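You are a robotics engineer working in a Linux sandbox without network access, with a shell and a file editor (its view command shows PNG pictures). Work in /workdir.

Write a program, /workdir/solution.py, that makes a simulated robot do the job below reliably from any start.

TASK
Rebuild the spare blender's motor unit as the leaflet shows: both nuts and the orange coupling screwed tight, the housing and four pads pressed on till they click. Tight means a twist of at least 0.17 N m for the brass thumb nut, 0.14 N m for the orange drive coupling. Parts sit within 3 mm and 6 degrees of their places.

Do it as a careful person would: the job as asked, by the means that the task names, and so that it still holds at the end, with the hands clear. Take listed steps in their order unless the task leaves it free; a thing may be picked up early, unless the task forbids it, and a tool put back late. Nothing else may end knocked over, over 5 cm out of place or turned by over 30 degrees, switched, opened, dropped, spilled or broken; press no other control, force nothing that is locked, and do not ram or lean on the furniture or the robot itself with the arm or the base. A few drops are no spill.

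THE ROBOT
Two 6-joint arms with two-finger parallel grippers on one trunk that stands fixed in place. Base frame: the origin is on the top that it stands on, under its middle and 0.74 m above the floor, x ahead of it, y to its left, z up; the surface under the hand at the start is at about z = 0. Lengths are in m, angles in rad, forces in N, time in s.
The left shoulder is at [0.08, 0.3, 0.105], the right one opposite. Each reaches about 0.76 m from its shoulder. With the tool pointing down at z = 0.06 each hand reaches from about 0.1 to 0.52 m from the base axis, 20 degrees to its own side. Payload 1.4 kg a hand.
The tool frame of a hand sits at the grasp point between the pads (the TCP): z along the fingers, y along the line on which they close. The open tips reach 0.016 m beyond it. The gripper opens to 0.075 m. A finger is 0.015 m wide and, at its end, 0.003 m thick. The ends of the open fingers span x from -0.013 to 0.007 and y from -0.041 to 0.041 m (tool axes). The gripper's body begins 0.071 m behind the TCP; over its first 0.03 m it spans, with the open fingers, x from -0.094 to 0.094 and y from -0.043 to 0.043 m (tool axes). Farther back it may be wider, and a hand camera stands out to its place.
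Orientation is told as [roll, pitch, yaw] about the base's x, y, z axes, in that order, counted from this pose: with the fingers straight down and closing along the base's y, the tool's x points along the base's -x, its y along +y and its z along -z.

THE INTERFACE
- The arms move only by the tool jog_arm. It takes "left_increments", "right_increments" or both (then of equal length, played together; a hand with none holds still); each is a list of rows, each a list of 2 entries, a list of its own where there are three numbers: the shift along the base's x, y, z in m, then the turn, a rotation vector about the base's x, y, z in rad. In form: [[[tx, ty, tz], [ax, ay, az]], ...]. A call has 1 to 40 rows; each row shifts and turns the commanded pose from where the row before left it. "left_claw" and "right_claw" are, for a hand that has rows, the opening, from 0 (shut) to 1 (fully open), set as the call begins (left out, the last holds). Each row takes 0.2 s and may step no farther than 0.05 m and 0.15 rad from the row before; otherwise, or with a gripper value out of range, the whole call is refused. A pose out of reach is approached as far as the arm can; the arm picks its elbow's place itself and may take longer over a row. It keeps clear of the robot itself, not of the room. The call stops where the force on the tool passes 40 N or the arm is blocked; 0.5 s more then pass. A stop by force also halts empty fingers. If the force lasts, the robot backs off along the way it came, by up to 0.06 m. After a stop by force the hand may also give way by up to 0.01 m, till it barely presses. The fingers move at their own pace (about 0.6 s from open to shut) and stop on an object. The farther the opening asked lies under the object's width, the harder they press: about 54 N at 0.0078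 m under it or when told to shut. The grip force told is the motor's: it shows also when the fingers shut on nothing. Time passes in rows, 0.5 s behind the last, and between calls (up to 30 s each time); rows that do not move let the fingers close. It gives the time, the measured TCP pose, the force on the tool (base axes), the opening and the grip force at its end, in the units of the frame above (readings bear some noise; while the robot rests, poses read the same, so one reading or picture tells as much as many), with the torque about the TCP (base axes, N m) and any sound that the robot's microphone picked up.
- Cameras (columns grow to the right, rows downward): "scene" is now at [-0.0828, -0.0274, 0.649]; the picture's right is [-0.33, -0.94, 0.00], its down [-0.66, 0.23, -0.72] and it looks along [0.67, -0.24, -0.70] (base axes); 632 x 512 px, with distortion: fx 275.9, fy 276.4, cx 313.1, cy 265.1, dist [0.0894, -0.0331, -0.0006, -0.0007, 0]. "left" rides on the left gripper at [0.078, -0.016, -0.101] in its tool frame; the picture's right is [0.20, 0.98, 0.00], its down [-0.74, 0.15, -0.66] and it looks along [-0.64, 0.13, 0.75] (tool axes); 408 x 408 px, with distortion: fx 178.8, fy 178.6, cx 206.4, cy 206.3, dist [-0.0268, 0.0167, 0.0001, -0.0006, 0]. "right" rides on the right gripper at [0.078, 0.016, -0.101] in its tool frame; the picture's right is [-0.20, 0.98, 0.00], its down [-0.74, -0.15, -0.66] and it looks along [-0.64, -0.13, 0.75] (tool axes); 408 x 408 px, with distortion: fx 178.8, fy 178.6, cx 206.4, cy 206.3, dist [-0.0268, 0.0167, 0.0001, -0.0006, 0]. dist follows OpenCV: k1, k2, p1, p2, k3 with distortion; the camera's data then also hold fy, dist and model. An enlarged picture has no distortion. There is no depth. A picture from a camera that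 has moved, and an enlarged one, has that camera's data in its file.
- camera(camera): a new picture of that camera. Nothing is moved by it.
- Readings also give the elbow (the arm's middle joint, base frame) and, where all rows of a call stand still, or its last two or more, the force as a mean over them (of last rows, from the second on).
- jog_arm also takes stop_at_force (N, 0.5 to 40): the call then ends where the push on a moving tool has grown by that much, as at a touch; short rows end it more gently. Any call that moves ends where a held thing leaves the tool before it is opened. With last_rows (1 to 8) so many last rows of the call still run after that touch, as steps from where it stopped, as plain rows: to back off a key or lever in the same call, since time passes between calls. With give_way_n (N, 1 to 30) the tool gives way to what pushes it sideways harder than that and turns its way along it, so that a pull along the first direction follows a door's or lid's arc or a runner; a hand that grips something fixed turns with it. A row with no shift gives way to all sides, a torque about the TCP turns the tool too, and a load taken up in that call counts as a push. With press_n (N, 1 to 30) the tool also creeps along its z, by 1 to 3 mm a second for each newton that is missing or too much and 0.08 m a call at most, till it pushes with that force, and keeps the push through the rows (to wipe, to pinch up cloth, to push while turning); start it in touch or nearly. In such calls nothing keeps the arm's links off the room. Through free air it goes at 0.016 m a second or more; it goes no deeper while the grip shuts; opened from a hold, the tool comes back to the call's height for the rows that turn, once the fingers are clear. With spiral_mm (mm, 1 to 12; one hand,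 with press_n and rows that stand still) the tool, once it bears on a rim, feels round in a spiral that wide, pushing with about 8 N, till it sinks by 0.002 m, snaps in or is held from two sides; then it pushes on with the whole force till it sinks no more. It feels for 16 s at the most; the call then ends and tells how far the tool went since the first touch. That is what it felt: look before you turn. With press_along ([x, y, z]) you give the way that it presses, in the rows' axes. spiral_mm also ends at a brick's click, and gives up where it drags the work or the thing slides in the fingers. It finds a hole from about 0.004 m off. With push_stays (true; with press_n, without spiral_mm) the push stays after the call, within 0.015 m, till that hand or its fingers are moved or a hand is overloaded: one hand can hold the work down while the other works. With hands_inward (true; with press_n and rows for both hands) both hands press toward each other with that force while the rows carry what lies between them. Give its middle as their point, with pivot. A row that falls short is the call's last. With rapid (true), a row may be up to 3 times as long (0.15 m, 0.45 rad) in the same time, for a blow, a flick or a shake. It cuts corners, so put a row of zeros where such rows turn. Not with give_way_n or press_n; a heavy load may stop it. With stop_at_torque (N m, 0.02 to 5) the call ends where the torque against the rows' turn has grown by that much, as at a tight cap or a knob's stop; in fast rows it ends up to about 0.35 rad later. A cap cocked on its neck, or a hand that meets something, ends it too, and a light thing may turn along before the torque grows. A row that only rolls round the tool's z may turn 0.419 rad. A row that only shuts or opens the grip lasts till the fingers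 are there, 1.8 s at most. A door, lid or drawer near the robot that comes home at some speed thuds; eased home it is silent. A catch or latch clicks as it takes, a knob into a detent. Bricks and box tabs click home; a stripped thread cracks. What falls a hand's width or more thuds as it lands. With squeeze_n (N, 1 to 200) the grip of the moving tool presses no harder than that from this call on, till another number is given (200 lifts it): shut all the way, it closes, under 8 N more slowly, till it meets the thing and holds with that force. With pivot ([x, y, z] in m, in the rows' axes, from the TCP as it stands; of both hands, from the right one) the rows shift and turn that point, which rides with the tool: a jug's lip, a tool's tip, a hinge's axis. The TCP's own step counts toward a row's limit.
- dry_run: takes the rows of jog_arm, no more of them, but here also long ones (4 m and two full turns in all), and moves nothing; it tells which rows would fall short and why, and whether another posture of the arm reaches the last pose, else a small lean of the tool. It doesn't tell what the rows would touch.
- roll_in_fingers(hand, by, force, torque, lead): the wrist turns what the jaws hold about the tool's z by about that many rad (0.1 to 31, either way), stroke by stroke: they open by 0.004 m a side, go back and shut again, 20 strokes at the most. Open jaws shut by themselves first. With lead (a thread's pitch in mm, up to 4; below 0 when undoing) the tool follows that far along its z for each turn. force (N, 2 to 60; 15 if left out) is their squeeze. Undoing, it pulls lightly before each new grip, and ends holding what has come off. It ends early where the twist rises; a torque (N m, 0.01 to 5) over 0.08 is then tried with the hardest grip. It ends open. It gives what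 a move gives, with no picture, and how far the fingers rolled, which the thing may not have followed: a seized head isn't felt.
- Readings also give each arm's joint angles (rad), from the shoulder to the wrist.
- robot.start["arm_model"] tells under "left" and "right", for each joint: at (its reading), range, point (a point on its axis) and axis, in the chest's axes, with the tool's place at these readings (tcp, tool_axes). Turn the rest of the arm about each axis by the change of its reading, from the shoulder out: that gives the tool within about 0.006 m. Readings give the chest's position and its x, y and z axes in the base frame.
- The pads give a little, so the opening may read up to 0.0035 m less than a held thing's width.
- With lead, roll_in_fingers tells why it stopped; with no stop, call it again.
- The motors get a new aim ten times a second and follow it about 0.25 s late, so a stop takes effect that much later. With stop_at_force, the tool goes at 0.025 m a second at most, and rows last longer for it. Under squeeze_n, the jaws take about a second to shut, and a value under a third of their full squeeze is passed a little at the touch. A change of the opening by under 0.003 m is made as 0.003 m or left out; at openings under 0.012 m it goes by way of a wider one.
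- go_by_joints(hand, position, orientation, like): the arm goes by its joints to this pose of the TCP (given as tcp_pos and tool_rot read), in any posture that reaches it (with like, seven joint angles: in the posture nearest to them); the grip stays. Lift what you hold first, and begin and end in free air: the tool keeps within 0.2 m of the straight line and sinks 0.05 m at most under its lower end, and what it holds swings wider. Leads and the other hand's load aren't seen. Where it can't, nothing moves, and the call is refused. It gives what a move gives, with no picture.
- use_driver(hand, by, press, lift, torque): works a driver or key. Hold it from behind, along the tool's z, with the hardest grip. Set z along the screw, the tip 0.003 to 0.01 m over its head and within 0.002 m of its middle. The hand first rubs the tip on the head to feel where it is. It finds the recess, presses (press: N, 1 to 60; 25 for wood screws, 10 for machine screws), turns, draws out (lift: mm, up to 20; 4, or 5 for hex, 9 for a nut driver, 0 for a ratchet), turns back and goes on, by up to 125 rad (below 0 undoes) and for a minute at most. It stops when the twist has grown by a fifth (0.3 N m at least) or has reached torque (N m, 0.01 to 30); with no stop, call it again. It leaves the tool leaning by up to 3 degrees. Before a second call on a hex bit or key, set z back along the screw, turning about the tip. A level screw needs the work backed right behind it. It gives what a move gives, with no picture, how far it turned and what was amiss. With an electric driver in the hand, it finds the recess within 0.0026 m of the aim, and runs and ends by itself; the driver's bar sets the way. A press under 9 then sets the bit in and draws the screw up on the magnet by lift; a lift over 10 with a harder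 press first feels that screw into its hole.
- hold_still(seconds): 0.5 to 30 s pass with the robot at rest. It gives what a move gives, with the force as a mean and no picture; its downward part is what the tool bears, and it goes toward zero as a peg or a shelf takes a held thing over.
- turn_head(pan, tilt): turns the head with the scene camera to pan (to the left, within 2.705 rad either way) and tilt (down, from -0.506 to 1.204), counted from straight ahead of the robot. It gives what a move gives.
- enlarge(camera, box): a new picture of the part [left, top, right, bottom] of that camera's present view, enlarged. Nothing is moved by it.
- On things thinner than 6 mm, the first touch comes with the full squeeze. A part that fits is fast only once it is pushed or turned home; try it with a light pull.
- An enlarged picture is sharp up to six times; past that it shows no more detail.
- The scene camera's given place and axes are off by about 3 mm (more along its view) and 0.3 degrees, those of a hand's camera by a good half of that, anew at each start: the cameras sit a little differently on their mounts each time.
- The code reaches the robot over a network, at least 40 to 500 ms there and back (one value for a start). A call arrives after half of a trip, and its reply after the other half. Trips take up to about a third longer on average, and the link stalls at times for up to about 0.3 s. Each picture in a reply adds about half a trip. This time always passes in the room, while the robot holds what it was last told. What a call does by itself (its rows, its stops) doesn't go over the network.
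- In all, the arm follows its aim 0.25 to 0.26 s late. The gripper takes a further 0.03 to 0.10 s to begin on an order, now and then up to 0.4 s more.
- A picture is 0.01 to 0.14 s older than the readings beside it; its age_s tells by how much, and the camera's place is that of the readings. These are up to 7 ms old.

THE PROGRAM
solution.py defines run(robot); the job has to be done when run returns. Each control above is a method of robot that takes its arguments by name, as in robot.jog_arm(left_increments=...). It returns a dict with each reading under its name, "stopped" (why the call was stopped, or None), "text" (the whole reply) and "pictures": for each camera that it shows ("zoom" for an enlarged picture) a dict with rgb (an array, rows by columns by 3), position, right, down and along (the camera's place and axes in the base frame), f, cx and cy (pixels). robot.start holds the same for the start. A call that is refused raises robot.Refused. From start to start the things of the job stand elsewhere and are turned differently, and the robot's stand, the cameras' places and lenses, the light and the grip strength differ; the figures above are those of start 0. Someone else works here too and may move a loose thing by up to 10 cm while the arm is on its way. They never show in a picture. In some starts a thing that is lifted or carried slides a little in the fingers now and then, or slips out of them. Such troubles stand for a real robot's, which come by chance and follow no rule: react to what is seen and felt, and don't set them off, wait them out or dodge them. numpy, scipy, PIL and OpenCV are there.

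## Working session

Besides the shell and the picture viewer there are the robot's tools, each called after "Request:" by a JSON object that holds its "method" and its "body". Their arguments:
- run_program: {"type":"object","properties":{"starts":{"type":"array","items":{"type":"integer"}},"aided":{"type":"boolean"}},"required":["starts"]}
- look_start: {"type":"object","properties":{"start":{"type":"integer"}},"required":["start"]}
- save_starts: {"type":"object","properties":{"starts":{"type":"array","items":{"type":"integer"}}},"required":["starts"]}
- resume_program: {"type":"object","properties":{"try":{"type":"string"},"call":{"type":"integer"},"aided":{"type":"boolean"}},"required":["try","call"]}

Start 0 reads:
time_s: 0.0
left_tcp_pos: [0.3961, 0.2954, 0.1128]
left_tool_rot: [-0.007, 0.021, 0.002]
left_ft_force: [0.1, 0.8, -0.2]
left_moment: [-0.02, 0.0, -0.05]
left_grip_width: 0.0749
left_finger_force: 0.1
left_joint angles: [0.009, 0.442, 0.0, 1.335, 1.384, 1.564, 0.01]
left_elbow: [0.1931, 0.2988, 0.3439]
right_tcp_pos: [0.2236, -0.5099, 0.1178]
right_tool_rot: [-0.009, 0.005, -0.005]
right_ft_force: [0.4, -0.4, 0.2]
right_moment: [-0.02, 0.0, 0.01]
right_grip_width: 0.0749
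right_finger_force: 0.0
right_joint angles: [-0.785, 0.086, 0.0, 1.766, 1.286, 1.581, -0.78]
right_elbow: [0.0901, -0.3302, 0.3681]
chest position: [0.0001, -0.0002, 0.1048]
chest axes: [[1.0, 0.0, 0.0], [0.0, 1.0, 0.0], [0.0, 0.0, 1.0]]
head pan, tilt: [-0.34, 0.773]
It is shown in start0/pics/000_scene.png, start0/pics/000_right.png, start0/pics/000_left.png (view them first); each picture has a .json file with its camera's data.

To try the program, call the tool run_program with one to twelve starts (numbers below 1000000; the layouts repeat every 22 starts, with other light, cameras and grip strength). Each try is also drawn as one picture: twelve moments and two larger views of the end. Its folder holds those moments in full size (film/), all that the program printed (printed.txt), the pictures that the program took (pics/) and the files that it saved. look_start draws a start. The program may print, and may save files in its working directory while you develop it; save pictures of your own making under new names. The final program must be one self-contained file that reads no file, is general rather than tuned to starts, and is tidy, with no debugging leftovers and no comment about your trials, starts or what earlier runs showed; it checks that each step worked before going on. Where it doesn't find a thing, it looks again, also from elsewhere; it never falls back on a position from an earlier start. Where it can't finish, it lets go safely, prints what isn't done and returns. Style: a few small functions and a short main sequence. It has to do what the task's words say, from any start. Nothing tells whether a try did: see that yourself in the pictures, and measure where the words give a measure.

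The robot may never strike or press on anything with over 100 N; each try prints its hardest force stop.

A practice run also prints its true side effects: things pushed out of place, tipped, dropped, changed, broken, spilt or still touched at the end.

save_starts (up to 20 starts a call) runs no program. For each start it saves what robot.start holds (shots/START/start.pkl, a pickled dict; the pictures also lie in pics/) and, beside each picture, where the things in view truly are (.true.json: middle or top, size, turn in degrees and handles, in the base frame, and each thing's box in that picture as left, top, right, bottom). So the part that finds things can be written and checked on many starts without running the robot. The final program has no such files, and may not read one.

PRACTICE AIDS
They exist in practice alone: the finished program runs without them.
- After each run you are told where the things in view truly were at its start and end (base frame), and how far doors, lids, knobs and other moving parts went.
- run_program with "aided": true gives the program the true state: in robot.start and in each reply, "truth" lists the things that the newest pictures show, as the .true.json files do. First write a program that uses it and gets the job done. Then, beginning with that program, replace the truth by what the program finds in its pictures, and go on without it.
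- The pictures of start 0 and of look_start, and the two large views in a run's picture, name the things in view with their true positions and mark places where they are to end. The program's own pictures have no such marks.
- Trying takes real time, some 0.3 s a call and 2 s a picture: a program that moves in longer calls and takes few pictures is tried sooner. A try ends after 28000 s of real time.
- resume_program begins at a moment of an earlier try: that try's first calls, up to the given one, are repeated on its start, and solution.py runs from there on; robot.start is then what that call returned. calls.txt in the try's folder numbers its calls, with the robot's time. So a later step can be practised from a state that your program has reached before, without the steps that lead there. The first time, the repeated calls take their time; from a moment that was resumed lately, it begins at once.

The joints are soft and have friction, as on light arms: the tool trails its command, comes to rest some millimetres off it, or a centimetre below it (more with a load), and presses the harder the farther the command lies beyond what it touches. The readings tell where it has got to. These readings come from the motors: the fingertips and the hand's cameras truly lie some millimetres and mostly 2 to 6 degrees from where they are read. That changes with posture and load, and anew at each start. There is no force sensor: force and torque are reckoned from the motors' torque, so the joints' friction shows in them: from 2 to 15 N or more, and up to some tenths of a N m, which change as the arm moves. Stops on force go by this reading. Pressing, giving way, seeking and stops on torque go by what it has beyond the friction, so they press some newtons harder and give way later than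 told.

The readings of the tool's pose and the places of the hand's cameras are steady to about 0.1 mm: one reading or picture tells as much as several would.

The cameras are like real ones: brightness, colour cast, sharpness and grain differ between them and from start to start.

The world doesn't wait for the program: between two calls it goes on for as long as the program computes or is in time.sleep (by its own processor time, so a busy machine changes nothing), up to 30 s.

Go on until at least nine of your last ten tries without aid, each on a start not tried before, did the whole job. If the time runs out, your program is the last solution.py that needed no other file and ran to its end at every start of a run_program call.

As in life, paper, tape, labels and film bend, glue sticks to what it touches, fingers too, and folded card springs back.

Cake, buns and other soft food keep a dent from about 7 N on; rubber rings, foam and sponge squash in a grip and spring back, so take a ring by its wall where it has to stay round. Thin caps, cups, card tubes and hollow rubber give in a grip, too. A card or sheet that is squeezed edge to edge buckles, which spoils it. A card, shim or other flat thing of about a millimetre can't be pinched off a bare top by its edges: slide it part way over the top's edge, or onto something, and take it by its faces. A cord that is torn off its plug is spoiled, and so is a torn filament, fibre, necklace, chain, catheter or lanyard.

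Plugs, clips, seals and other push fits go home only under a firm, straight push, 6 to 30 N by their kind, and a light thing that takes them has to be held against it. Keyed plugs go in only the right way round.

```bash
cd /workdir; ls -laR . | head -50; cat start0/pics/*.json; nproc; free -g; python3 -c "import cv2, scipy, numpy; print(cv2.__version__, scipy.__version__, numpy.__version__)"; pip list 2>/dev/null
```

```text
.:
total 16
drwxr-xr-x  4 agent agent 4096 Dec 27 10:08 .
drwxr-xr-x 22 root  root  4096 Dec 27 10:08 ..
drwxr-xr-x  2 agent agent 4096 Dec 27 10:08 pics
drwxr-xr-x  3 agent agent 4096 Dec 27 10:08 start0

./pics:
total 8
drwxr-xr-x 2 agent agent 4096 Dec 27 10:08 .
drwxr-xr-x 4 agent agent 4096 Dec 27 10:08 ..

./start0:
total 12
drwxr-xr-x 3 agent agent 4096 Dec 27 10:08 .
drwxr-xr-x 4 agent agent 4096 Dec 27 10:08 ..
drwxr-xr-x 2 agent agent 4096 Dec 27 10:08 pics

./start0/pics:
total 992
drwxr-xr-x 2 agent agent   4096 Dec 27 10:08 .
drwxr-xr-x 3 agent agent   4096 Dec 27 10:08 ..
-rw-r--r-- 1 agent agent    278 Jan  1  1970 000_left.json
-rw-r--r-- 1 agent agent 257673 Jan  1  1970 000_left.png
-rw-r--r-- 1 agent agent    276 Jan  1  1970 000_right.json
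-rw-r--r-- 1 agent agent 225190 Jan  1  1970 000_right.png
-rw-r--r-- 1 agent agent    280 Jan  1  1970 000_scene.json
-rw-r--r-- 1 agent agent 509528 Jan  1  1970 000_scene.png
{"position": [0.3208, 0.2803, 0.2153], "right": [-0.2062, 0.9785, -0.0019], "down": [0.7512, 0.1595, 0.6405], "along": [0.6271, 0.1307, -0.7679], "f": 178.8, "cx": 206.4, "cy": 206.3, "fy": 178.6, "dist": [-0.0268, 0.0167, 0.0001, -0.0006, 0], "model": "radial", "age_s": 0.081}{"position": [0.1474, -0.493, 0.219], "right": [0.206, 0.9786, -0.0087], "down": [0.7415, -0.1503, 0.654], "along": [0.6386, -0.1412, -0.7564], "f": 178.8, "cx": 206.4, "cy": 206.3, "fy": 178.6, "dist": [-0.0268, 0.0167, 0.0001, -0.0006, 0], "model": "radial", "age_s": 0.076}{"position": [-0.0828, -0.0274, 0.649], "right": [-0.3339, -0.9426, 0.0], "down": [-0.6586, 0.2333, -0.7154], "along": [0.6744, -0.2389, -0.6987], "f": 275.9, "cx": 313.1, "cy": 265.1, "fy": 276.4, "dist": [0.0894, -0.0331, -0.0006, -0.0007, 0], "model": "radial", "age_s": 0.072}2
               total        used        free      shared  buff/cache   available
Mem:               3           0           3           0           0           3
Swap:              0           0           0
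4.12.0 1.16.1 2.3.5
```

View /workdir/start0/pics/000_scene.png

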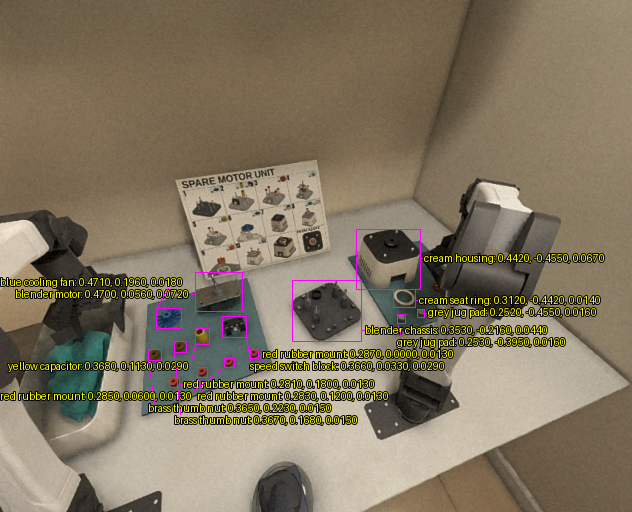

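View /workdir/start0/pics/000_right.png

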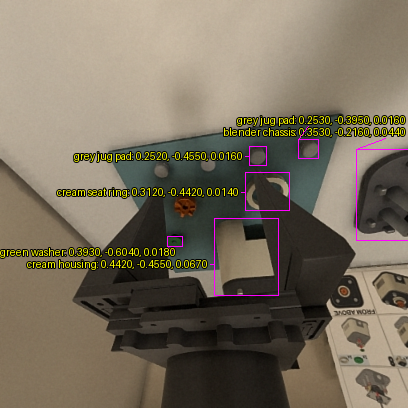

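View /workdir/start0/pics/000_left.png

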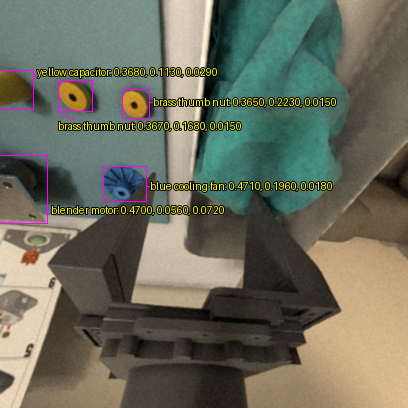

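```bash
cd /workdir; cat > solution.py <<'EOF'
import numpy as np, pickle
from PIL import Image
def run(robot):
    s = robot.start
    print({k:(v if k!='pictures' else list(v)) for k,v in s.items()})
    boxes = [[170,155,335,285],[175,160,255,225],[245,155,325,220],[185,205,265,275],[255,195,335,270],
             [285,270,370,350],[140,300,215,390],[190,265,270,345],[345,220,430,300],[375,270,445,340],[190,320,270,390]]
    for i,b in enumerate(boxes):
        r = robot.enlarge(camera='scene', box=b)
        p = r['pictures']['zoom']
        print(i, p['rgb'].shape, {k:v for k,v in p.items() if k!='rgb'}, r['time_s'] if 'time_s' in r else None)
    print(r['text'])
    print(r.keys())
EOF
```

```text
(no output)
```

Request:
{"method": "run_program", "body": {"starts": [0], "aided": true}}

```text
start 0: the program ran to its end; ended at 2 s after 11 calls; force stops 0; side effects: child shirt is still touched; picture: runs/001_start0/film.png
truly, at the start (base frame, m): blender chassis middle [0.353, -0.216, 0.044], turned -78.0 degrees; speed switch block middle [0.366, 0.033, 0.029], turned -88.0 degrees; yellow capacitor middle [0.368, 0.113, 0.029], turned -88.0 degrees; red rubber mount middle [0.281, 0.18, 0.013], turned -88.0 degrees; red rubber mount middle [0.283, 0.12, 0.013], turned -88.0 degrees; red rubber mount middle [0.285, 0.06, 0.013], turned -88.0 degrees; red rubber mount middle [0.287, 0.0, 0.013], turned -88.0 degrees; blender motor middle [0.47, 0.056, 0.072], turned -88.0 degrees; blue cooling fan middle [0.471, 0.196, 0.018], turned -88.0 degrees; cream seat ring middle [0.312, -0.442, 0.014], turned -92.0 degrees; green washer middle [0.393, -0.604, 0.018], turned -92.0 degrees; brass thumb nut middle [0.365, 0.223, 0.015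], turned -88.0 degrees; brass thumb nut middle [0.367, 0.168, 0.015], turned -88.0 degrees; cream housing middle [0.442, -0.455, 0.067], turned -92.0 degrees; grey jug pad middle [0.253, -0.395, 0.016], turned -92.0 degrees; grey jug pad middle [0.252, -0.455, 0.016], turned -92.0 degrees
truly, at the end (base frame, m): blender chassis middle [0.353, -0.216, 0.044], turned -78.0 degrees; speed switch block middle [0.366, 0.033, 0.029], turned -88.0 degrees; yellow capacitor middle [0.368, 0.113, 0.029], turned -88.0 degrees; red rubber mount middle [0.281, 0.18, 0.013], turned -88.0 degrees; red rubber mount middle [0.283, 0.12, 0.013], turned -88.0 degrees; red rubber mount middle [0.285, 0.06, 0.013], turned -88.0 degrees; red rubber mount middle [0.287, 0.0, 0.013], turned -88.0 degrees; blender motor middle [0.47, 0.056, 0.072], turned -88.0 degrees; blue cooling fan middle [0.471, 0.196, 0.018], turned -88.0 degrees; cream seat ring middle [0.312, -0.442, 0.014], turned -92.0 degrees; green washer middle [0.393, -0.604, 0.018], turned -92.0 degrees; brass thumb nut middle [0.365, 0.223, 0.015], turned -88.0 degrees; brass thumb nut middle [0.367, 0.168, 0.015], turned -88.0 degrees; cream housing middle [0.442, -0.455, 0.067], turned -92.0 degrees; grey jug pad middle [0.253, -0.395, 0.016], turned -92.0 degrees; grey jug pad middle [0.252, -0.455, 0.016], turned -92.0 degrees
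ge_s': 0.071} None
2 (511, 632, 3) {'position': array([-0.0828, -0.0274,  0.649 ]), 'right': array([-0.3339, -0.9426,  0.    ]), 'down': array([-0.6586,  0.2333, -0.7154]), 'along': array([ 0.6744, -0.2389, -0.6987]), 'f': 2194.8, 'cx': 537.2, 'cy': 864.0, 'age_s': 0.087} None
3 (511, 632, 3) {'position': array([-0.0828, -0.0274,  0.649 ]), 'right': array([-0.3339, -0.9426,  0.    ]), 'down': array([-0.6586,  0.2333, -0.7154]), 'along': array([ 0.6744, -0.2389, -0.6987]), 'f': 2031.0, 'cx': 954.6, 'cy': 438.2, 'age_s': 0.09} None
4 (511, 632, 3) {'position': array([-0.0828, -0.0274,  0.649 ]), 'right': array([-0.3339, -0.9426,  0.    ]), 'down': array([-0.6586,  0.2333, -0.7154]), 'along': array([ 0.6744, -0.2389, -0.6987]), 'f': 1893.6, 'cx': 439.3, 'cy': 477.2, 'age_s': 0.073} None
5 (511, 632, 3) {'position': array([-0.0828, -0.0274,  0.649 ]), 'right': array([-0.3339, -0.9426,  0.    ]), 'down': array([-0.6586,  0.2333, -0.7154]), 'along': array([ 0.6744, -0.2389, -0.6987]), 'f': 1778.9, 'cx': 223.4, 'cy': -31.5, 'age_s': 0.089} None
6 (511, 632, 3) {'position': array([-0.0828, -0.0274,  0.649 ]), 'right': array([-0.3339, -0.9426,  0.    ]), 'down': array([-0.6586,  0.2333, -0.7154]), 'along': array([ 0.6744, -0.2389, -0.6987]), 'f': 1604.1, 'cx': 1082.2, 'cy': -197.1, 'age_s': 0.095} None
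7 (511, 632, 3) {'position': array([-0.0828, -0.0274,  0.649 ]), 'right': array([-0.3339, -0.9426,  0.    ]), 'down': array([-0.6586,  0.2333, -0.7154]), 'along': array([ 0.6744, -0.2389, -0.6987]), 'f': 1780.8, 'cx': 844.4, 'cy': 0.4, 'age_s': 0.068} None
8 (511, 632, 3) {'position': array([-0.0828, -0.0274,  0.649 ]), 'right': array([-0.3339, -0.9426,  0.    ]), 'down': array([-0.6586,  0.2333, -0.7154]), 'along': array([ 0.6744, -0.2389, -0.6987]), 'f': 1770.0, 'cx': -156.1, 'cy': 287.6, 'age_s': 0.084} None
9 (511, 632, 3) {'position': array([-0.0828, -0.0274,  0.649 ]), 'right': array([-0.3339, -0.9426,  0.    ]), 'down': array([-0.6586,  0.2333, -0.7154]), 'along': array([ 0.6744, -0.2389, -0.6987]), 'f': 2035.7, 'cx': -388.6, 'cy': -36.1, 'age_s': 0.091} None
10 (511, 632, 3) {'position': array([-0.0828, -0.0274,  0.649 ]), 'right': array([-0.3339, -0.9426,  0.    ]), 'down': array([-0.6586,  0.2333, -0.7154]), 'along': array([ 0.6744, -0.2389, -0.6987]), 'f': 2049.9, 'cx': 921.6, 'cy': -399.7, 'age_s': 0.097} None
7.43 times; it has an f, cx and cy of its own
dict_keys(['stopped', 'text', '7.43 times; it has an f, cx and cy of its own', 'truth', 'pictures'])
```

Request:
{"method": "save_starts", "body": {"starts": [0,1,2,3,4,5,6,7,8,9,10,11,12,13,14,15,16,17,18,19]}}

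```text
shots/0: start.pkl, pics/000_scene.true.json, pics/000_right.true.json, pics/000_left.true.json
shots/1: start.pkl, pics/000_scene.true.json, pics/000_right.true.json, pics/000_left.true.json
shots/2: start.pkl, pics/000_scene.true.json, pics/000_right.true.json, pics/000_left.true.json
shots/3: start.pkl, pics/000_scene.true.json, pics/000_right.true.json, pics/000_left.true.json
shots/4: start.pkl, pics/000_scene.true.json, pics/000_right.true.json, pics/000_left.true.json
start 5: the simulator could not run this start; take another
shots/6: start.pkl, pics/000_scene.true.json, pics/000_right.true.json, pics/000_left.true.json
shots/7: start.pkl, pics/000_scene.true.json, pics/000_right.true.json, pics/000_left.true.json
shots/8: start.pkl, pics/000_scene.true.json, pics/000_right.true.json, pics/000_left.true.json
shots/9: start.pkl, pics/000_scene.true.json, pics/000_right.true.json, pics/000_left.true.json
shots/10: start.pkl, pics/000_scene.true.json, pics/000_right.true.json, pics/000_left.true.json
shots/11: start.pkl, pics/000_scene.true.json, pics/000_right.true.json, pics/000_left.true.json
shots/12: start.pkl, pics/000_scene.true.json, pics/000_right.true.json, pics/000_left.true.json
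shots/13: start.pkl, pics/000_scene.true.json, pics/000_right.true.json, pics/000_left.true.json
shots/14: start.pkl, pics/000_scene.true.json, pics/000_right.true.json, pics/000_left.true.json
shots/15: start.pkl, pics/000_scene.true.json, pics/000_right.true.json, pics/000_left.true.json
shots/16: start.pkl, pics/000_scene.true.json, pics/000_right.true.json, pics/000_left.true.json
shots/17: start.pkl, pics/000_scene.true.json, pics/000_right.true.json, pics/000_left.true.json
shots/18: start.pkl, pics/000_scene.true.json, pics/000_right.true.json, pics/000_left.true.json
shots/19: start.pkl, pics/000_scene.true.json, pics/000_right.true.json, pics/000_left.true.json
```

```bash
cd /workdir; ls -R runs/001_start0 shots/0; head -c 7000 runs/001_start0/printed.txt; cat shots/0/pics/000_scene.true.json
```

```text
runs/001_start0:
calls.txt
film
film.png
pics
printed.txt
solution.py

runs/001_start0/film:
00_0s.png
01_0s.png
02_0s.png
03_0s.png
04_0s.png
05_0s.png
06_2s.png
07_2s.png
08_2s.png
09_2s.png
10_2s.png
11_2s.png

runs/001_start0/pics:
000_left.json
000_left.png
000_right.json
000_right.png
000_scene.json
000_scene.png
001_zoom.json
001_zoom.png
002_zoom.json
002_zoom.png
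003_zoom.json
003_zoom.png
004_zoom.json
004_zoom.png
005_zoom.json
005_zoom.png
006_zoom.json
006_zoom.png
007_zoom.json
007_zoom.png
008_zoom.json
008_zoom.png
009_zoom.json
009_zoom.png
010_zoom.json
010_zoom.png
011_zoom.json
011_zoom.png

shots/0:
pics
start.pkl

shots/0/pics:
000_left.json
000_left.png
000_left.true.json
000_right.json
000_right.png
000_right.true.json
000_scene.json
000_scene.png
000_scene.true.json
{'stopped': None, 'text': 'time_s: 0.0\nleft_tcp_pos: [0.3961, 0.2954, 0.1128]\nleft_tool_rot: [-0.007, 0.021, 0.002]\nleft_ft_force: [0.1, 0.8, -0.2]\nleft_moment: [-0.02, 0.0, -0.05]\nleft_grip_width: 0.0749\nleft_finger_force: 0.1\nleft_joint angles: [0.009, 0.442, 0.0, 1.335, 1.384, 1.564, 0.01]\nleft_elbow: [0.1931, 0.2988, 0.3439]\nright_tcp_pos: [0.2236, -0.5099, 0.1178]\nright_tool_rot: [-0.009, 0.005, -0.005]\nright_ft_force: [0.4, -0.4, 0.2]\nright_moment: [-0.02, 0.0, 0.01]\nright_grip_width: 0.0749\nright_finger_force: 0.0\nright_joint angles: [-0.785, 0.086, 0.0, 1.766, 1.286, 1.581, -0.78]\nright_elbow: [0.0901, -0.3302, 0.3681]\nchest position: [0.0001, -0.0002, 0.1048]\nchest axes: [[1.0, 0.0, 0.0], [0.0, 1.0, 0.0], [0.0, 0.0, 1.0]]\nhead pan, tilt: [-0.34, 0.773]', 'time_s': 0.0, 'left_tcp_pos': [0.3961, 0.2954, 0.1128], 'left_tool_rot': [-0.007, 0.021, 0.002], 'left_ft_force': [0.1, 0.8, -0.2], 'left_moment': [-0.02, 0.0, -0.05], 'left_grip_width': 0.0749, 'left_finger_force': 0.1, 'left_joint angles': [0.009, 0.442, 0.0, 1.335, 1.384, 1.564, 0.01], 'left_elbow': [0.1931, 0.2988, 0.3439], 'right_tcp_pos': [0.2236, -0.5099, 0.1178], 'right_tool_rot': [-0.009, 0.005, -0.005], 'right_ft_force': [0.4, -0.4, 0.2], 'right_moment': [-0.02, 0.0, 0.01], 'right_grip_width': 0.0749, 'right_finger_force': 0.0, 'right_joint angles': [-0.785, 0.086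, 0.0, 1.766, 1.286, 1.581, -0.78], 'right_elbow': [0.0901, -0.3302, 0.3681], 'chest position': [0.0001, -0.0002, 0.1048], 'chest axes': [[1.0, 0.0, 0.0], [0.0, 1.0, 0.0], [0.0, 0.0, 1.0]], 'head pan, tilt': [-0.34, 0.773], 'truth': [{'name': 'blender chassis', 'centre': [0.353, -0.216, 0.044], 'size': [0.158, 0.158, 0.088], 'yaw': -78.0, 'tilt': 0, 'foot_top_z': [0.0, 0.088]}, {'name': 'speed switch block', 'centre': [0.366, 0.033, 0.029], 'size': [0.05, 0.027, 0.042], 'yaw': -88.0, 'tilt': 0, 'foot_top_z': [0.008, 0.05]}, {'name': 'yellow capacitor', 'centre': [0.368, 0.113, 0.029], 'size': [0.022, 0.022, 0.042], 'yaw': -88.0, 'tilt': 0, 'foot_top_z': [0.008, 0.05]}, {'name': 'red rubber mount', 'centre': [0.281, 0.18, 0.013], 'size': [0.018, 0.018, 0.01], 'yaw': -88.0, 'tilt': 0, 'foot_top_z': [0.008, 0.018]}, {'name': 'red rubber mount', 'centre': [0.283, 0.12, 0.013], 'size': [0.018, 0.018, 0.01], 'yaw': -88.0, 'tilt': 0, 'foot_top_z': [0.008, 0.018]}, {'name': 'red rubber mount', 'centre': [0.285, 0.06, 0.013], 'size': [0.018, 0.018, 0.01], 'yaw': -88.0, 'tilt': 0, 'foot_top_z': [0.008, 0.018]}, {'name': 'red rubber mount', 'centre': [0.287, 0.0, 0.013], 'size': [0.018, 0.018, 0.01], 'yaw': -88.0, 'tilt': 0, 'foot_top_z': [0.008, 0.018]}, {'name': 'blender motor', 'centre': [0.47, 0.056, 0.072], 'size': [0.112, 0.064, 0.128], 'yaw': -88.0, 'tilt': 0, 'foot_top_z': [0.008, 0.136]}, {'name': 'blue cooling fan', 'centre': [0.471, 0.196, 0.018], 'size': [0.058, 0.058, 0.019], 'yaw': -88.0, 'tilt': 0, 'foot_top_z': [0.008, 0.027]}, {'name': 'cream seat ring', 'centre': [0.312, -0.442, 0.014], 'size': [0.058, 0.058, 0.012], 'yaw': -92.0, 'tilt': 0, 'foot_top_z': [0.008, 0.02]}, {'name': 'green washer', 'centre': [0.393, -0.604, 0.018], 'size': [0.028, 0.028, 0.004], 'yaw':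 -92.0, 'tilt': 0, 'foot_top_z': [0.016, 0.02]}, {'name': 'brass thumb nut', 'centre': [0.365, 0.223, 0.015], 'size': [0.023, 0.023, 0.014], 'yaw': -88.0, 'tilt': 0, 'foot_top_z': [0.008, 0.022]}, {'name': 'brass thumb nut', 'centre': [0.367, 0.168, 0.015], 'size': [0.023, 0.023, 0.014], 'yaw': -88.0, 'tilt': 0, 'foot_top_z': [0.008, 0.022]}, {'name': 'cream housing', 'centre': [0.442, -0.455, 0.067], 'size': [0.15, 0.15, 0.118], 'yaw': -92.0, 'tilt': 0, 'foot_top_z': [0.008, 0.126]}, {'name': 'grey jug pad', 'centre': [0.253, -0.395, 0.016], 'size': [0.018, 0.018, 0.015], 'yaw': -92.0, 'tilt': 0, 'foot_top_z': [0.008, 0.023]}, {'name': 'grey jug pad', 'centre': [0.252, -0.455, 0.016], 'size': [0.018, 0.018, 0.015], 'yaw': -92.0, 'tilt': 0, 'foot_top_z': [0.008, 0.023]}], 'pictures': ['scene', 'right', 'left'], 'arm_model': {'left': {'at': [0.0089, 0.44174, 0.0, 1.33605, 1.38405, 1.56347, 0.01065], 'range': [[-2.58309, 3.01942], [-1.53589, 2.05949], [0.0, 0.0], [0.03491, 3.05433], [-1.53589, 1.53589], [0.03491, 3.10669], [-2.05949, 2.05949]], 'point': [[0.06, 0.3, -0.0409], [0.08, 0.2998, 0.0], [0.08, 0.2998, 0.0], [0.1929, 0.2988, 0.2387], [0.445, 0.2965, 0.2471], [0.4829, 0.2962, 0.1723], [0.4427, 0.2963, 0.1378]], 'axis': [[0.0, 0.0, -1.0], [0.009, 1.0, 0.0], [0.0, 0.0, 0.0], [0.009, 1.0, 0.0], [0.009, 1.0, 0.0], [0.9998, -0.009, -0.0203], [0.0204, 0.0071, 0.9998]], 'slides': [False, False, False, False, False, False, False], 'tcp': [0.3961, 0.2953, 0.0077], 'tool_axes': [[-0.9998, -0.0017, 0.0204], [-0.0019, 1.0, -0.0071], [-0.0204, -0.0071, -0.9998]]}, 'right': {'at': [-0.78505, 0.08622, 0.0, 1.76558, 1.28718, 1.5804, -0.78034], 'range': [[-2.58309, 3.01942], [-1.53589, 2.05949], [0.0, 0.0], [0.03491, 3.05433], [-1.53589, 1.53589], [0.03491, 3.10669], [-2.05949, 2.05949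]], 'point': [[0.06, -0.3, -0.0409], [0.0742, -0.3141, 0.0], [0.0742, -0.3141, 0.0], [0.0903, -0.3302, 0.2631], [0.2685, -0.5084, 0.2527], [0.2966, -0.5364, 0.1788], [0.2685, -0.5088, 0.1434]], 'axis': [[0.0, 0.0, 1.0], [0.7069, 0.7073, 0.0], [0.0, 0.0, 0.0], [0.7069, 0.7073, 0.0], [0.7069, 0.7073, 0.0], [-0.7073, 0.7069, -0.0025], [-0.005, -0.0086, -1.0]], 'slides': [False, False, False, False, False, False, False], 'tcp': [0.2238, -0.5097, 0.0127], 'tool_axes': [[-1.0, 0.0049, 0.005], [0.0048, 1.0, -0.0086], [-0.005, -0.0086, -1.0]]}}}
0 (511, 632, 3) {'position': array([-0.0828, -0.0274,  0.649 ]), 'right': array([-0.3339, -0.9426,  0.    ]), 'down': array([-0.6586,  0.2333, -0.7154]), 'along': array([ 0.6744, -0.2389, -0.6987]), 'f': 1076.8, 'cx': 546.4, 'cy': 428.1, 'age_s': 0.091} None
1 (511, 632, 3) {'position': array([-0.0828, -0.0274,  0.649 ]), 'right': array([-0.3339, -0.9426,  0.    ]), 'down': array([-0.6586,  0.2333, -0.7154]), 'along': array([ 0.6744, -0.2389, -0.6987]), 'f': 2198.2, 'cx': 1081.6, 'cy': 822.6, 'age_s': 0.071} None
2 (511, 632, 3) {'position': array([-0.0828, -0.0274,  0.649 ]), 'right': array([-0.3339, -0.9426,  0.    ]), 'down': array([-0.6586,  0.2333, -0.7154]), 'along': array([ 0.6744, -0.2389, -0.6987]), 'f': 2194.8, 'cx': 537.2, 'cy': 864.0, 'age_s': 0.087} None
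3 (511, 632, 3) {'position': array([-0.0828, -0.0274,  0.649 ]), 'right': array([-0.3339, -0.9426,  0.    ]), 'down': array([-0.6586,  0.2333, -0.7154]), 'along': array([ 0.6744, -0.2389, -0.6987]), 'f': 2031.0, 'cx': 954.6, 'cy': 438.2, 'age_s': 0.09} None
4 (511, 632, 3) {'position': array([-0.0828, -0.0274,  0.649 ]), 'right': array([-0.3339, -0.9426,  0.    ]), 'down': array([-0.6586,  0.2333, -0.7154]), 'along': array([ 0.6744, -0.2389, -0.6987]), 'f': 1893.6, 'cx': 439.3, 'cy': 477.2, 'age_s': 0.073} None
5 (511, 632, 3) {'position': array([-0.0828, -0.0274,  0.649 ]), 'right': array([-0.3339, -0.9426,  0.    ]), 'down': array([-0.6586,  0.2333, -0.7154]), 'along': array([ 0.6744, {"time_s": 0.0, "things": [{"name": "blender chassis", "centre": [0.353, -0.216, 0.044], "size": [0.158, 0.158, 0.088], "yaw": -78.0, "tilt": 0, "foot_top_z": [0.0, 0.088], "box": [292, 280, 361, 341]}, {"name": "speed switch block", "centre": [0.366, 0.033, 0.029], "size": [0.05, 0.027, 0.042], "yaw": -88.0, "tilt": 0, "foot_top_z": [0.008, 0.05], "box": [222, 316, 246, 337]}, {"name": "yellow capacitor", "centre": [0.368, 0.113, 0.029], "size": [0.022, 0.022, 0.042], "yaw": -88.0, "tilt": 0, "foot_top_z": [0.008, 0.05], "box": [195, 328, 209, 344]}, {"name": "red rubber mount", "centre": [0.281, 0.18, 0.013], "size": [0.018, 0.018, 0.01], "yaw": -88.0, "tilt": 0, "foot_top_z": [0.008, 0.018], "box": [169, 377, 179, 387]}, {"name": "red rubber mount", "centre": [0.283, 0.12, 0.013], "size": [0.018, 0.018, 0.01], "yaw": -88.0, "tilt": 0, "foot_top_z": [0.008, 0.018], "box": [197, 367, 207, 377]}, {"name": "red rubber mount", "centre": [0.285, 0.06, 0.013], "size": [0.018, 0.018, 0.01], "yaw": -88.0, "tilt": 0, "foot_top_z": [0.008, 0.018], "box": [224, 358, 234, 367]}, {"name": "red rubber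 mount", "centre": [0.287, 0.0, 0.013], "size": [0.018, 0.018, 0.01], "yaw": -88.0, "tilt": 0, "foot_top_z": [0.008, 0.018], "box": [250, 349, 258, 358]}, {"name": "blender motor", "centre": [0.47, 0.056, 0.072], "size": [0.112, 0.064, 0.128], "yaw": -88.0, "tilt": 0, "foot_top_z": [0.008, 0.136], "box": [195, 272, 242, 311]}, {"name": "blue cooling fan", "centre": [0.471, 0.196, 0.018], "size": [0.058, 0.058, 0.019], "yaw": -88.0, "tilt": 0, "foot_top_z": [0.008, 0.027], "box": [156, 308, 181, 328]}, {"name": "cream seat ring", "centre": [0.312, -0.442, 0.014], "size": [0.058, 0.058, 0.012], "yaw": -92.0, "tilt": 0, "foot_top_z": [0.008, 0.02], "box": [393, 289, 415, 307]}, {"name": "green washer", "centre": [0.393, -0.604, 0.018], "size": [0.028, 0.028, 0.004], "yaw": -92.0, "tilt": 0, "foot_top_z": [0.016, 0.02]}, {"name": "brass thumb nut", "centre": [0.365, 0.223, 0.015], "size": [0.023, 0.023, 0.014], "yaw": -88.0, "tilt": 0, "foot_top_z": [0.008, 0.022], "box": [148, 349, 161, 360]}, {"name": "brass thumb nut", "centre": [0.367, 0.168, 0.015], "size": [0.023, 0.023, 0.014], "yaw": -88.0, "tilt": 0, "foot_top_z": [0.008, 0.022], "box": [174, 341, 186, 352]}, {"name": "cream housing", "centre": [0.442, -0.455, 0.067], "size": [0.15, 0.15, 0.118], "yaw": -92.0, "tilt": 0, "foot_top_z": [0.008, 0.126], "box": [356, 229, 420, 289]}, {"name": "grey jug pad", "centre": [0.253, -0.395, 0.016], "size": [0.018, 0.018, 0.015], "yaw": -92.0, "tilt": 0, "foot_top_z": [0.008, 0.023], "box": [397, 314, 405, 323]}, {"name": "grey jug pad", "centre": [0.252, -0.455, 0.016], "size": [0.018, 0.018, 0.015], "yaw": -92.0, "tilt": 0, "foot_top_z": [0.008, 0.023], "box": [417, 309, 424, 317]}]}
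```

```bash
cd /workdir; cat > mont.py <<'EOF'
import sys
from PIL import Image
def mont(files, out, cols=2, scale=1.0):
    ims=[Image.open(f).convert('RGB') if isinstance(f,str) else f for f in files]
    ims=[i.resize((int(i.width*scale),int(i.height*scale)),Image.LANCZOS) for i in ims]
    w=max(i.width for i in ims);h=max(i.height for i in ims)
    rows=(len(ims)+cols-1)//cols
    m=Image.new('RGB',(w*cols,h*rows))
    for k,i in enumerate(ims): m.paste(i,((k%cols)*w,(k//cols)*h))
    m.save(out)
if __name__=='__main__':
    mont(sys.argv[4:],sys.argv[1],int(sys.argv[2]),float(sys.argv[3]))
EOF
P=runs/001_start0/pics; python3 mont.py /tmp/a.png 2 1.3 $P/002_zoom.png $P/003_zoom.png $P/004_zoom.png $P/005_zoom.png; python3 mont.py /tmp/b.png 3 1 $P/006_zoom.png $P/007_zoom.png $P/008_zoom.png $P/009_zoom.png $P/010_zoom.png $P/011_zoom.png; python3 mont.py /tmp/c.png 1 2 $P/001_zoom.png
```

```text
(no output)
```

View /tmp/a.png

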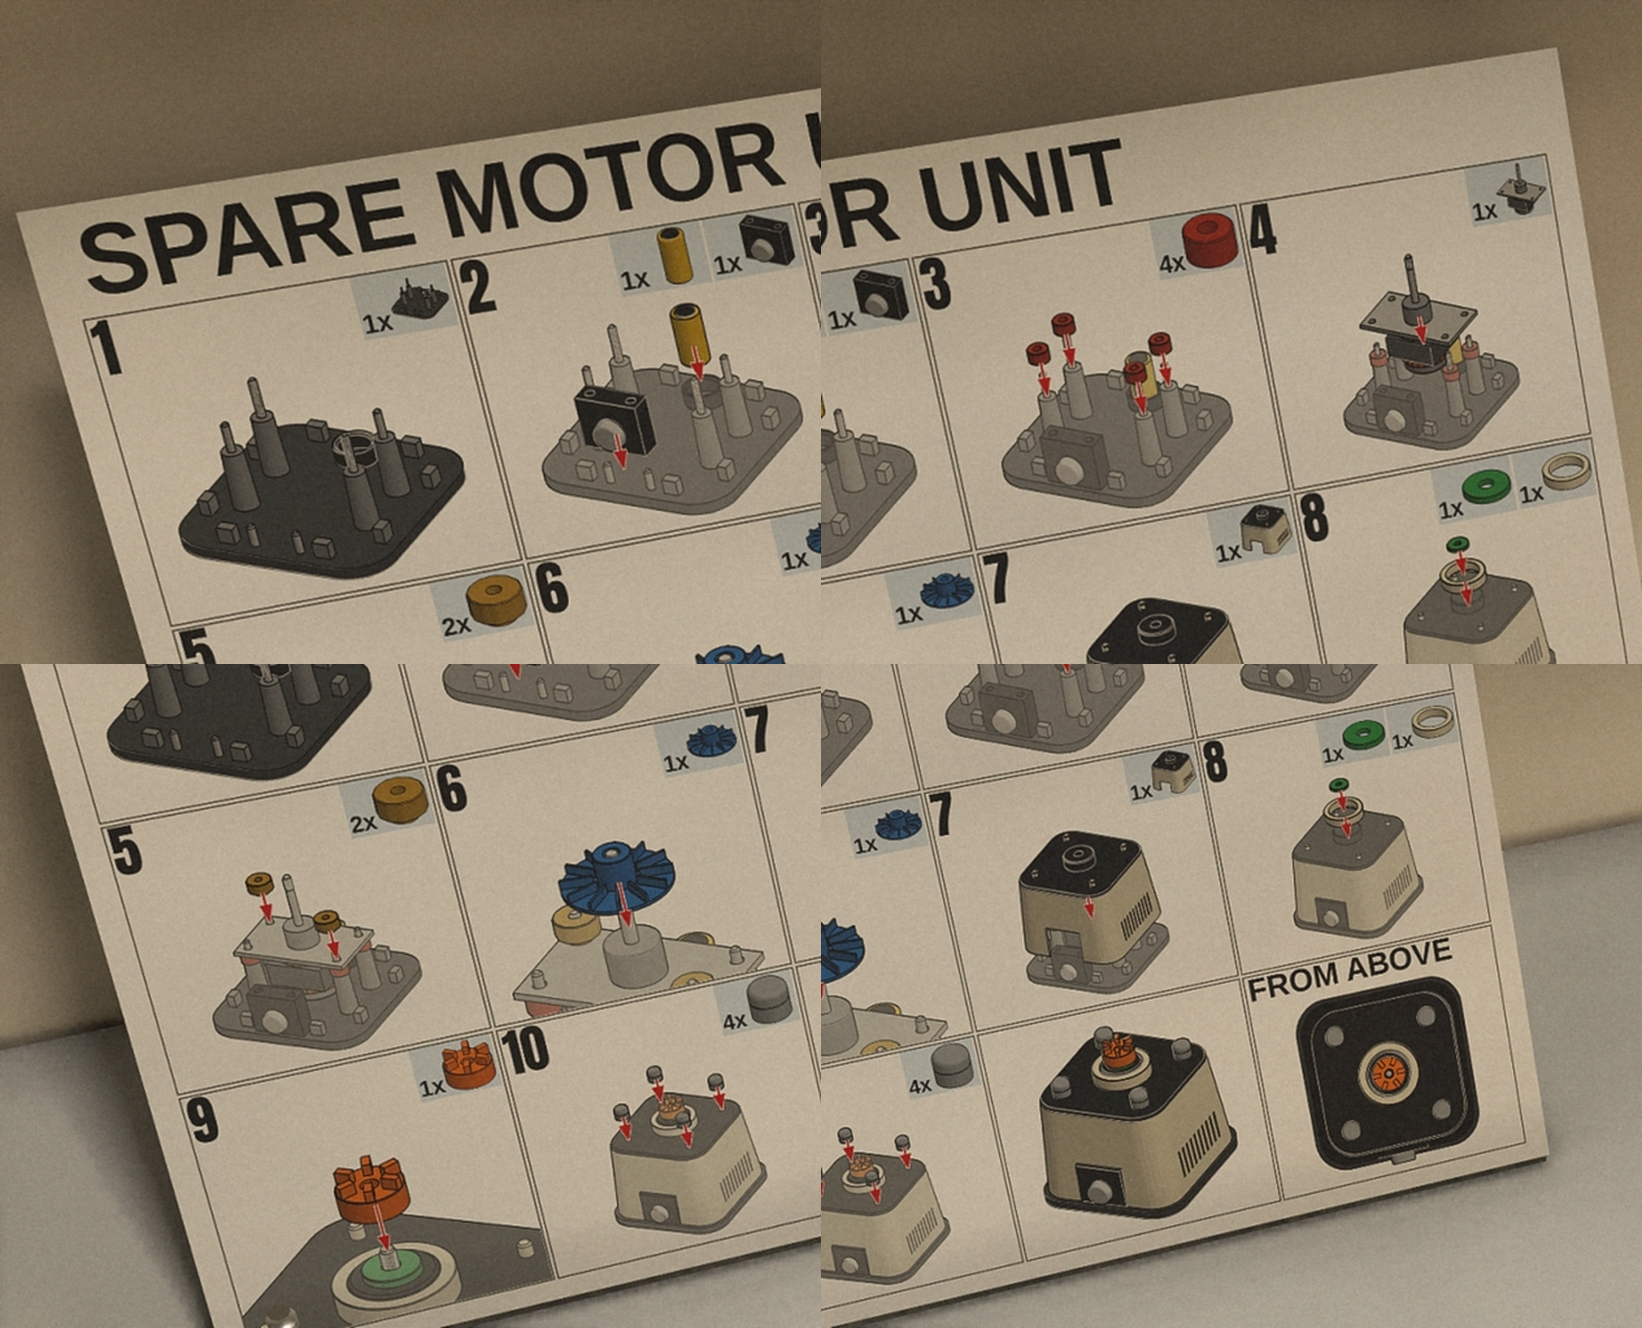

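View /tmp/b.png

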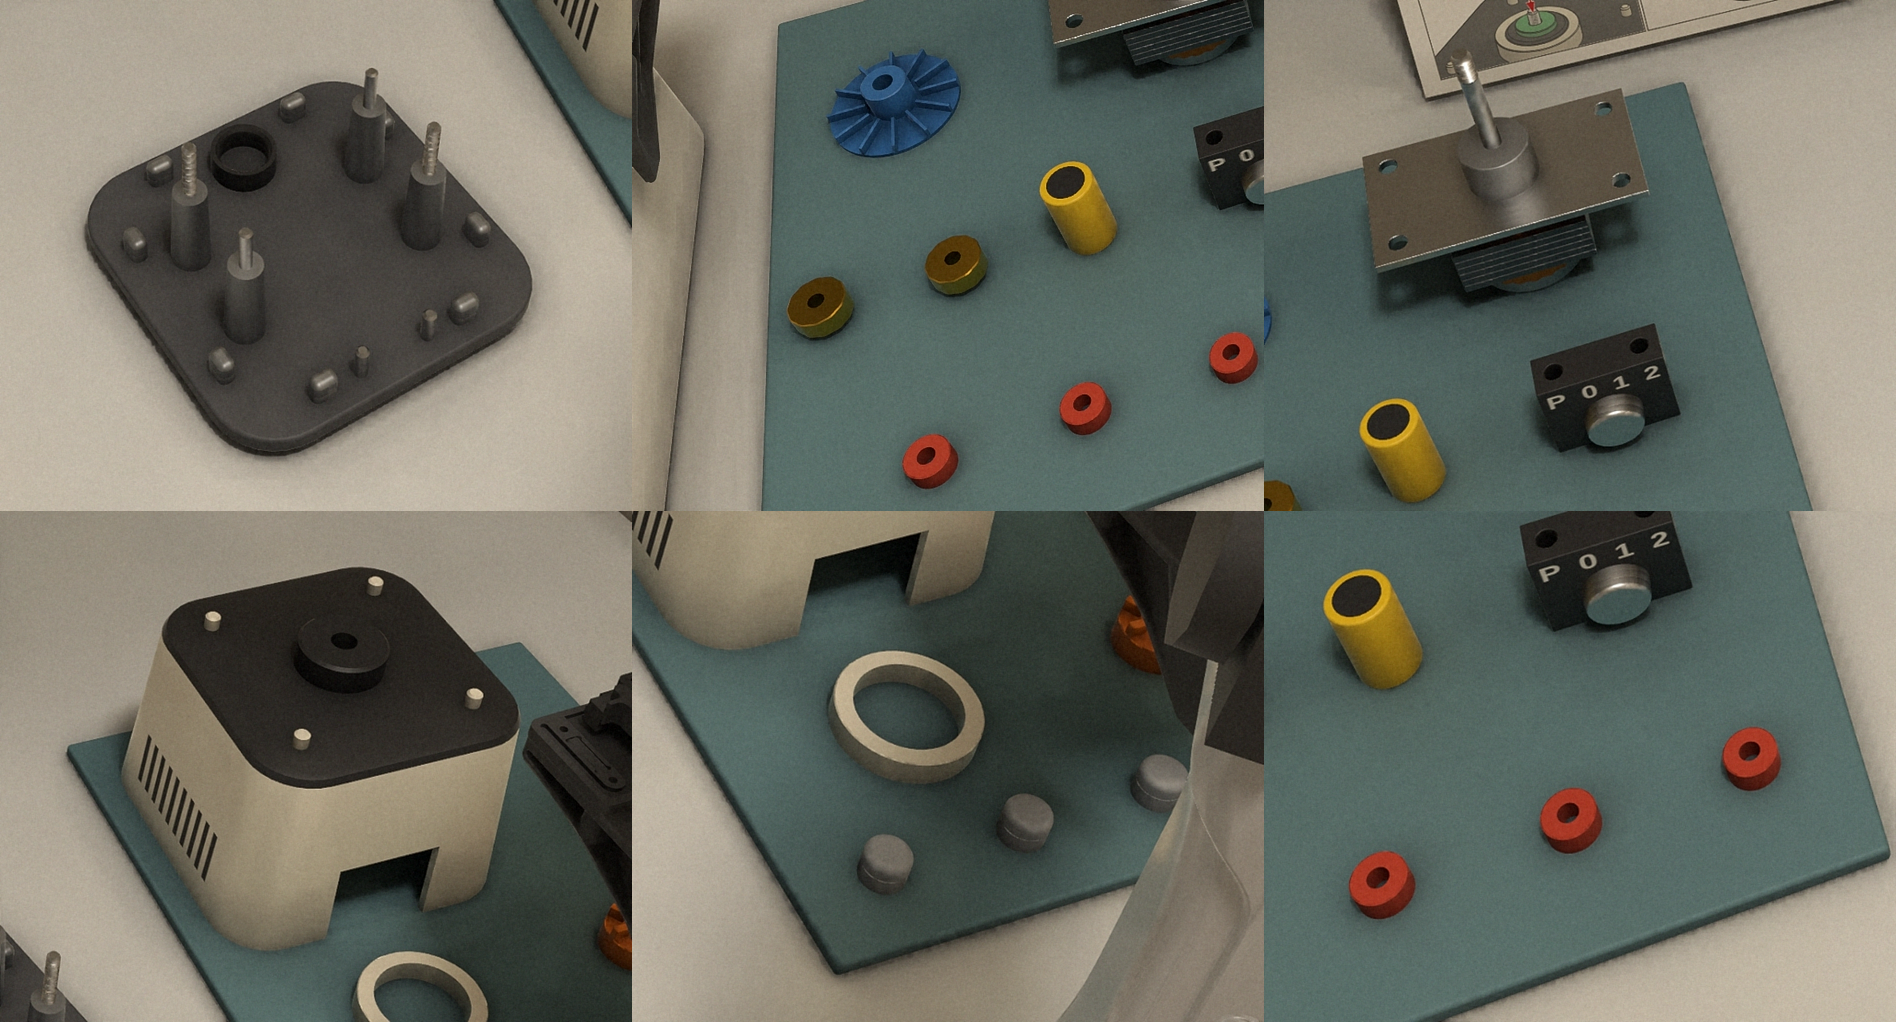

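```bash
cd /workdir; python3 - <<'EOF'
from mont import mont
import glob,os
from PIL import Image, ImageDraw
ims=[]
for s in range(20):
    f=f'shots/{s}/pics/000_scene.png'
    if os.path.exists(f):
        im=Image.open(f).convert('RGB').crop((0,110,632,512)); ImageDraw.Draw(im).text((5,5),str(s),fill=(255,255,0)); ims.append(im)
mont(ims[:9],'/tmp/a.png',3,1)
mont(ims[9:],'/tmp/b.png',3,1)
import json
for s in range(20):
    d={}
    for f in glob.glob(f'shots/{s}/pics/*.true.json'):
        for t in json.load(open(f))['things']:
            d[(t['name'],tuple(t['centre']))]=t
    if not d: continue
    print(s, '; '.join(f"{k[0].split()[-1]} {k[1][0]:.2f},{k[1][1]:.2f},{t['yaw']:.0f}" for k,t in sorted(d.items()) if k[0].split()[-1] in('chassis','motor','housing','washer','coupling','block')), len(d))
    if s<3: print({k[0]:t['size'] for k,t in d.items()})
EOF
```

```text
0 chassis 0.35,-0.22,-78; motor 0.47,0.06,-88; housing 0.44,-0.46,-92; washer 0.39,-0.60,-92; block 0.37,0.03,-88 16
{'blender chassis': [0.158, 0.158, 0.088], 'speed switch block': [0.05, 0.027, 0.042], 'yellow capacitor': [0.022, 0.022, 0.042], 'red rubber mount': [0.018, 0.018, 0.01], 'blender motor': [0.112, 0.064, 0.128], 'blue cooling fan': [0.058, 0.058, 0.019], 'cream seat ring': [0.058, 0.058, 0.012], 'green washer': [0.028, 0.028, 0.004], 'brass thumb nut': [0.023, 0.023, 0.014], 'cream housing': [0.15, 0.15, 0.118], 'grey jug pad': [0.018, 0.018, 0.015]}
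1 chassis 0.35,-0.22,-97; motor 0.46,0.06,-90; housing 0.45,-0.45,-90; washer 0.40,-0.60,-90; block 0.36,0.04,-90 16
{'blender chassis': [0.158, 0.158, 0.088], 'speed switch block': [0.05, 0.027, 0.042], 'yellow capacitor': [0.022, 0.022, 0.042], 'red rubber mount': [0.018, 0.018, 0.01], 'blender motor': [0.112, 0.064, 0.128], 'blue cooling fan': [0.058, 0.058, 0.019], 'cream seat ring': [0.058, 0.058, 0.012], 'green washer': [0.028, 0.028, 0.004], 'brass thumb nut': [0.023, 0.023, 0.014], 'cream housing': [0.15, 0.15, 0.118], 'grey jug pad': [0.018, 0.018, 0.015]}
2 chassis 0.35,0.07,-75; motor 0.45,0.27,-90; housing 0.44,-0.25,-87; washer 0.40,-0.40,-87; block 0.34,0.25,-90 16
{'blender chassis': [0.158, 0.158, 0.088], 'speed switch block': [0.05, 0.027, 0.042], 'yellow capacitor': [0.022, 0.022, 0.042], 'red rubber mount': [0.018, 0.018, 0.01], 'blender motor': [0.112, 0.064, 0.128], 'blue cooling fan': [0.058, 0.058, 0.019], 'cream seat ring': [0.058, 0.058, 0.012], 'green washer': [0.028, 0.028, 0.004], 'brass thumb nut': [0.023, 0.023, 0.014], 'cream housing': [0.15, 0.15, 0.118], 'grey jug pad': [0.018, 0.018, 0.015]}
3 chassis 0.37,-0.22,-76; motor 0.45,0.06,-88; housing 0.45,-0.49,-97; block 0.34,0.04,-88 16
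4 chassis 0.37,-0.20,-71; motor 0.45,0.07,-90; housing 0.44,-0.47,-99; washer 0.38,-0.61,-99; block 0.34,0.05,-90 16
6 chassis 0.30,0.10,-101; motor 0.40,0.30,-94; housing 0.41,-0.19,-92; washer 0.36,-0.34,-92; block 0.29,0.29,-94 16
7 chassis 0.36,-0.21,-102; motor 0.47,0.06,-90; housing 0.45,-0.43,-85; washer 0.41,-0.59,-85; block 0.37,0.04,-90 16
8 chassis 0.38,-0.21,-116; motor 0.45,0.07,-89; housing 0.44,-0.47,-94; washer 0.39,-0.62,-94; block 0.35,0.05,-89 16
9 chassis 0.35,-0.21,-102; motor 0.46,0.06,-91; housing 0.44,-0.44,-92; washer 0.39,-0.58,-92; block 0.36,0.05,-91 16
10 chassis 0.37,-0.22,-99; motor 0.47,0.07,-90; housing 0.43,-0.46,-93; block 0.36,0.05,-90 16
11 chassis 0.35,0.07,-88; motor 0.45,0.27,-90; housing 0.44,-0.21,-86; washer 0.41,-0.37,-86; block 0.34,0.25,-90 16
12 chassis 0.36,-0.21,-88; motor 0.45,0.05,-89; housing 0.46,-0.45,-92; washer 0.40,-0.59,-92; block 0.35,0.03,-89 16
13 chassis 0.38,-0.22,-116; motor 0.45,0.07,-90; housing 0.44,-0.44,-86; washer 0.40,-0.59,-86; block 0.34,0.05,-90 16
14 chassis 0.37,-0.22,-95; motor 0.46,0.07,-90; housing 0.44,-0.43,-92; washer 0.39,-0.58,-92; block 0.36,0.05,-90 16
15 chassis 0.33,0.07,-62; motor 0.41,0.31,-90; housing 0.40,-0.19,-88; washer 0.36,-0.34,-88; block 0.31,0.29,-90 16
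16 chassis 0.38,-0.19,-97; motor 0.46,0.07,-90; housing 0.45,-0.42,-89; washer 0.41,-0.58,-89; block 0.35,0.04,-90 16
17 chassis 0.37,-0.19,-79; motor 0.45,0.07,-90; housing 0.44,-0.48,-95; block 0.35,0.05,-90 16
18 chassis 0.37,-0.21,-110; motor 0.45,0.06,-92; housing 0.46,-0.46,-90; washer 0.41,-0.61,-90; block 0.34,0.04,-92 16
19 chassis 0.38,-0.20,-104; motor 0.46,0.06,-92; housing 0.44,-0.46,-90; washer 0.39,-0.61,-90; block 0.35,0.04,-92 16
```

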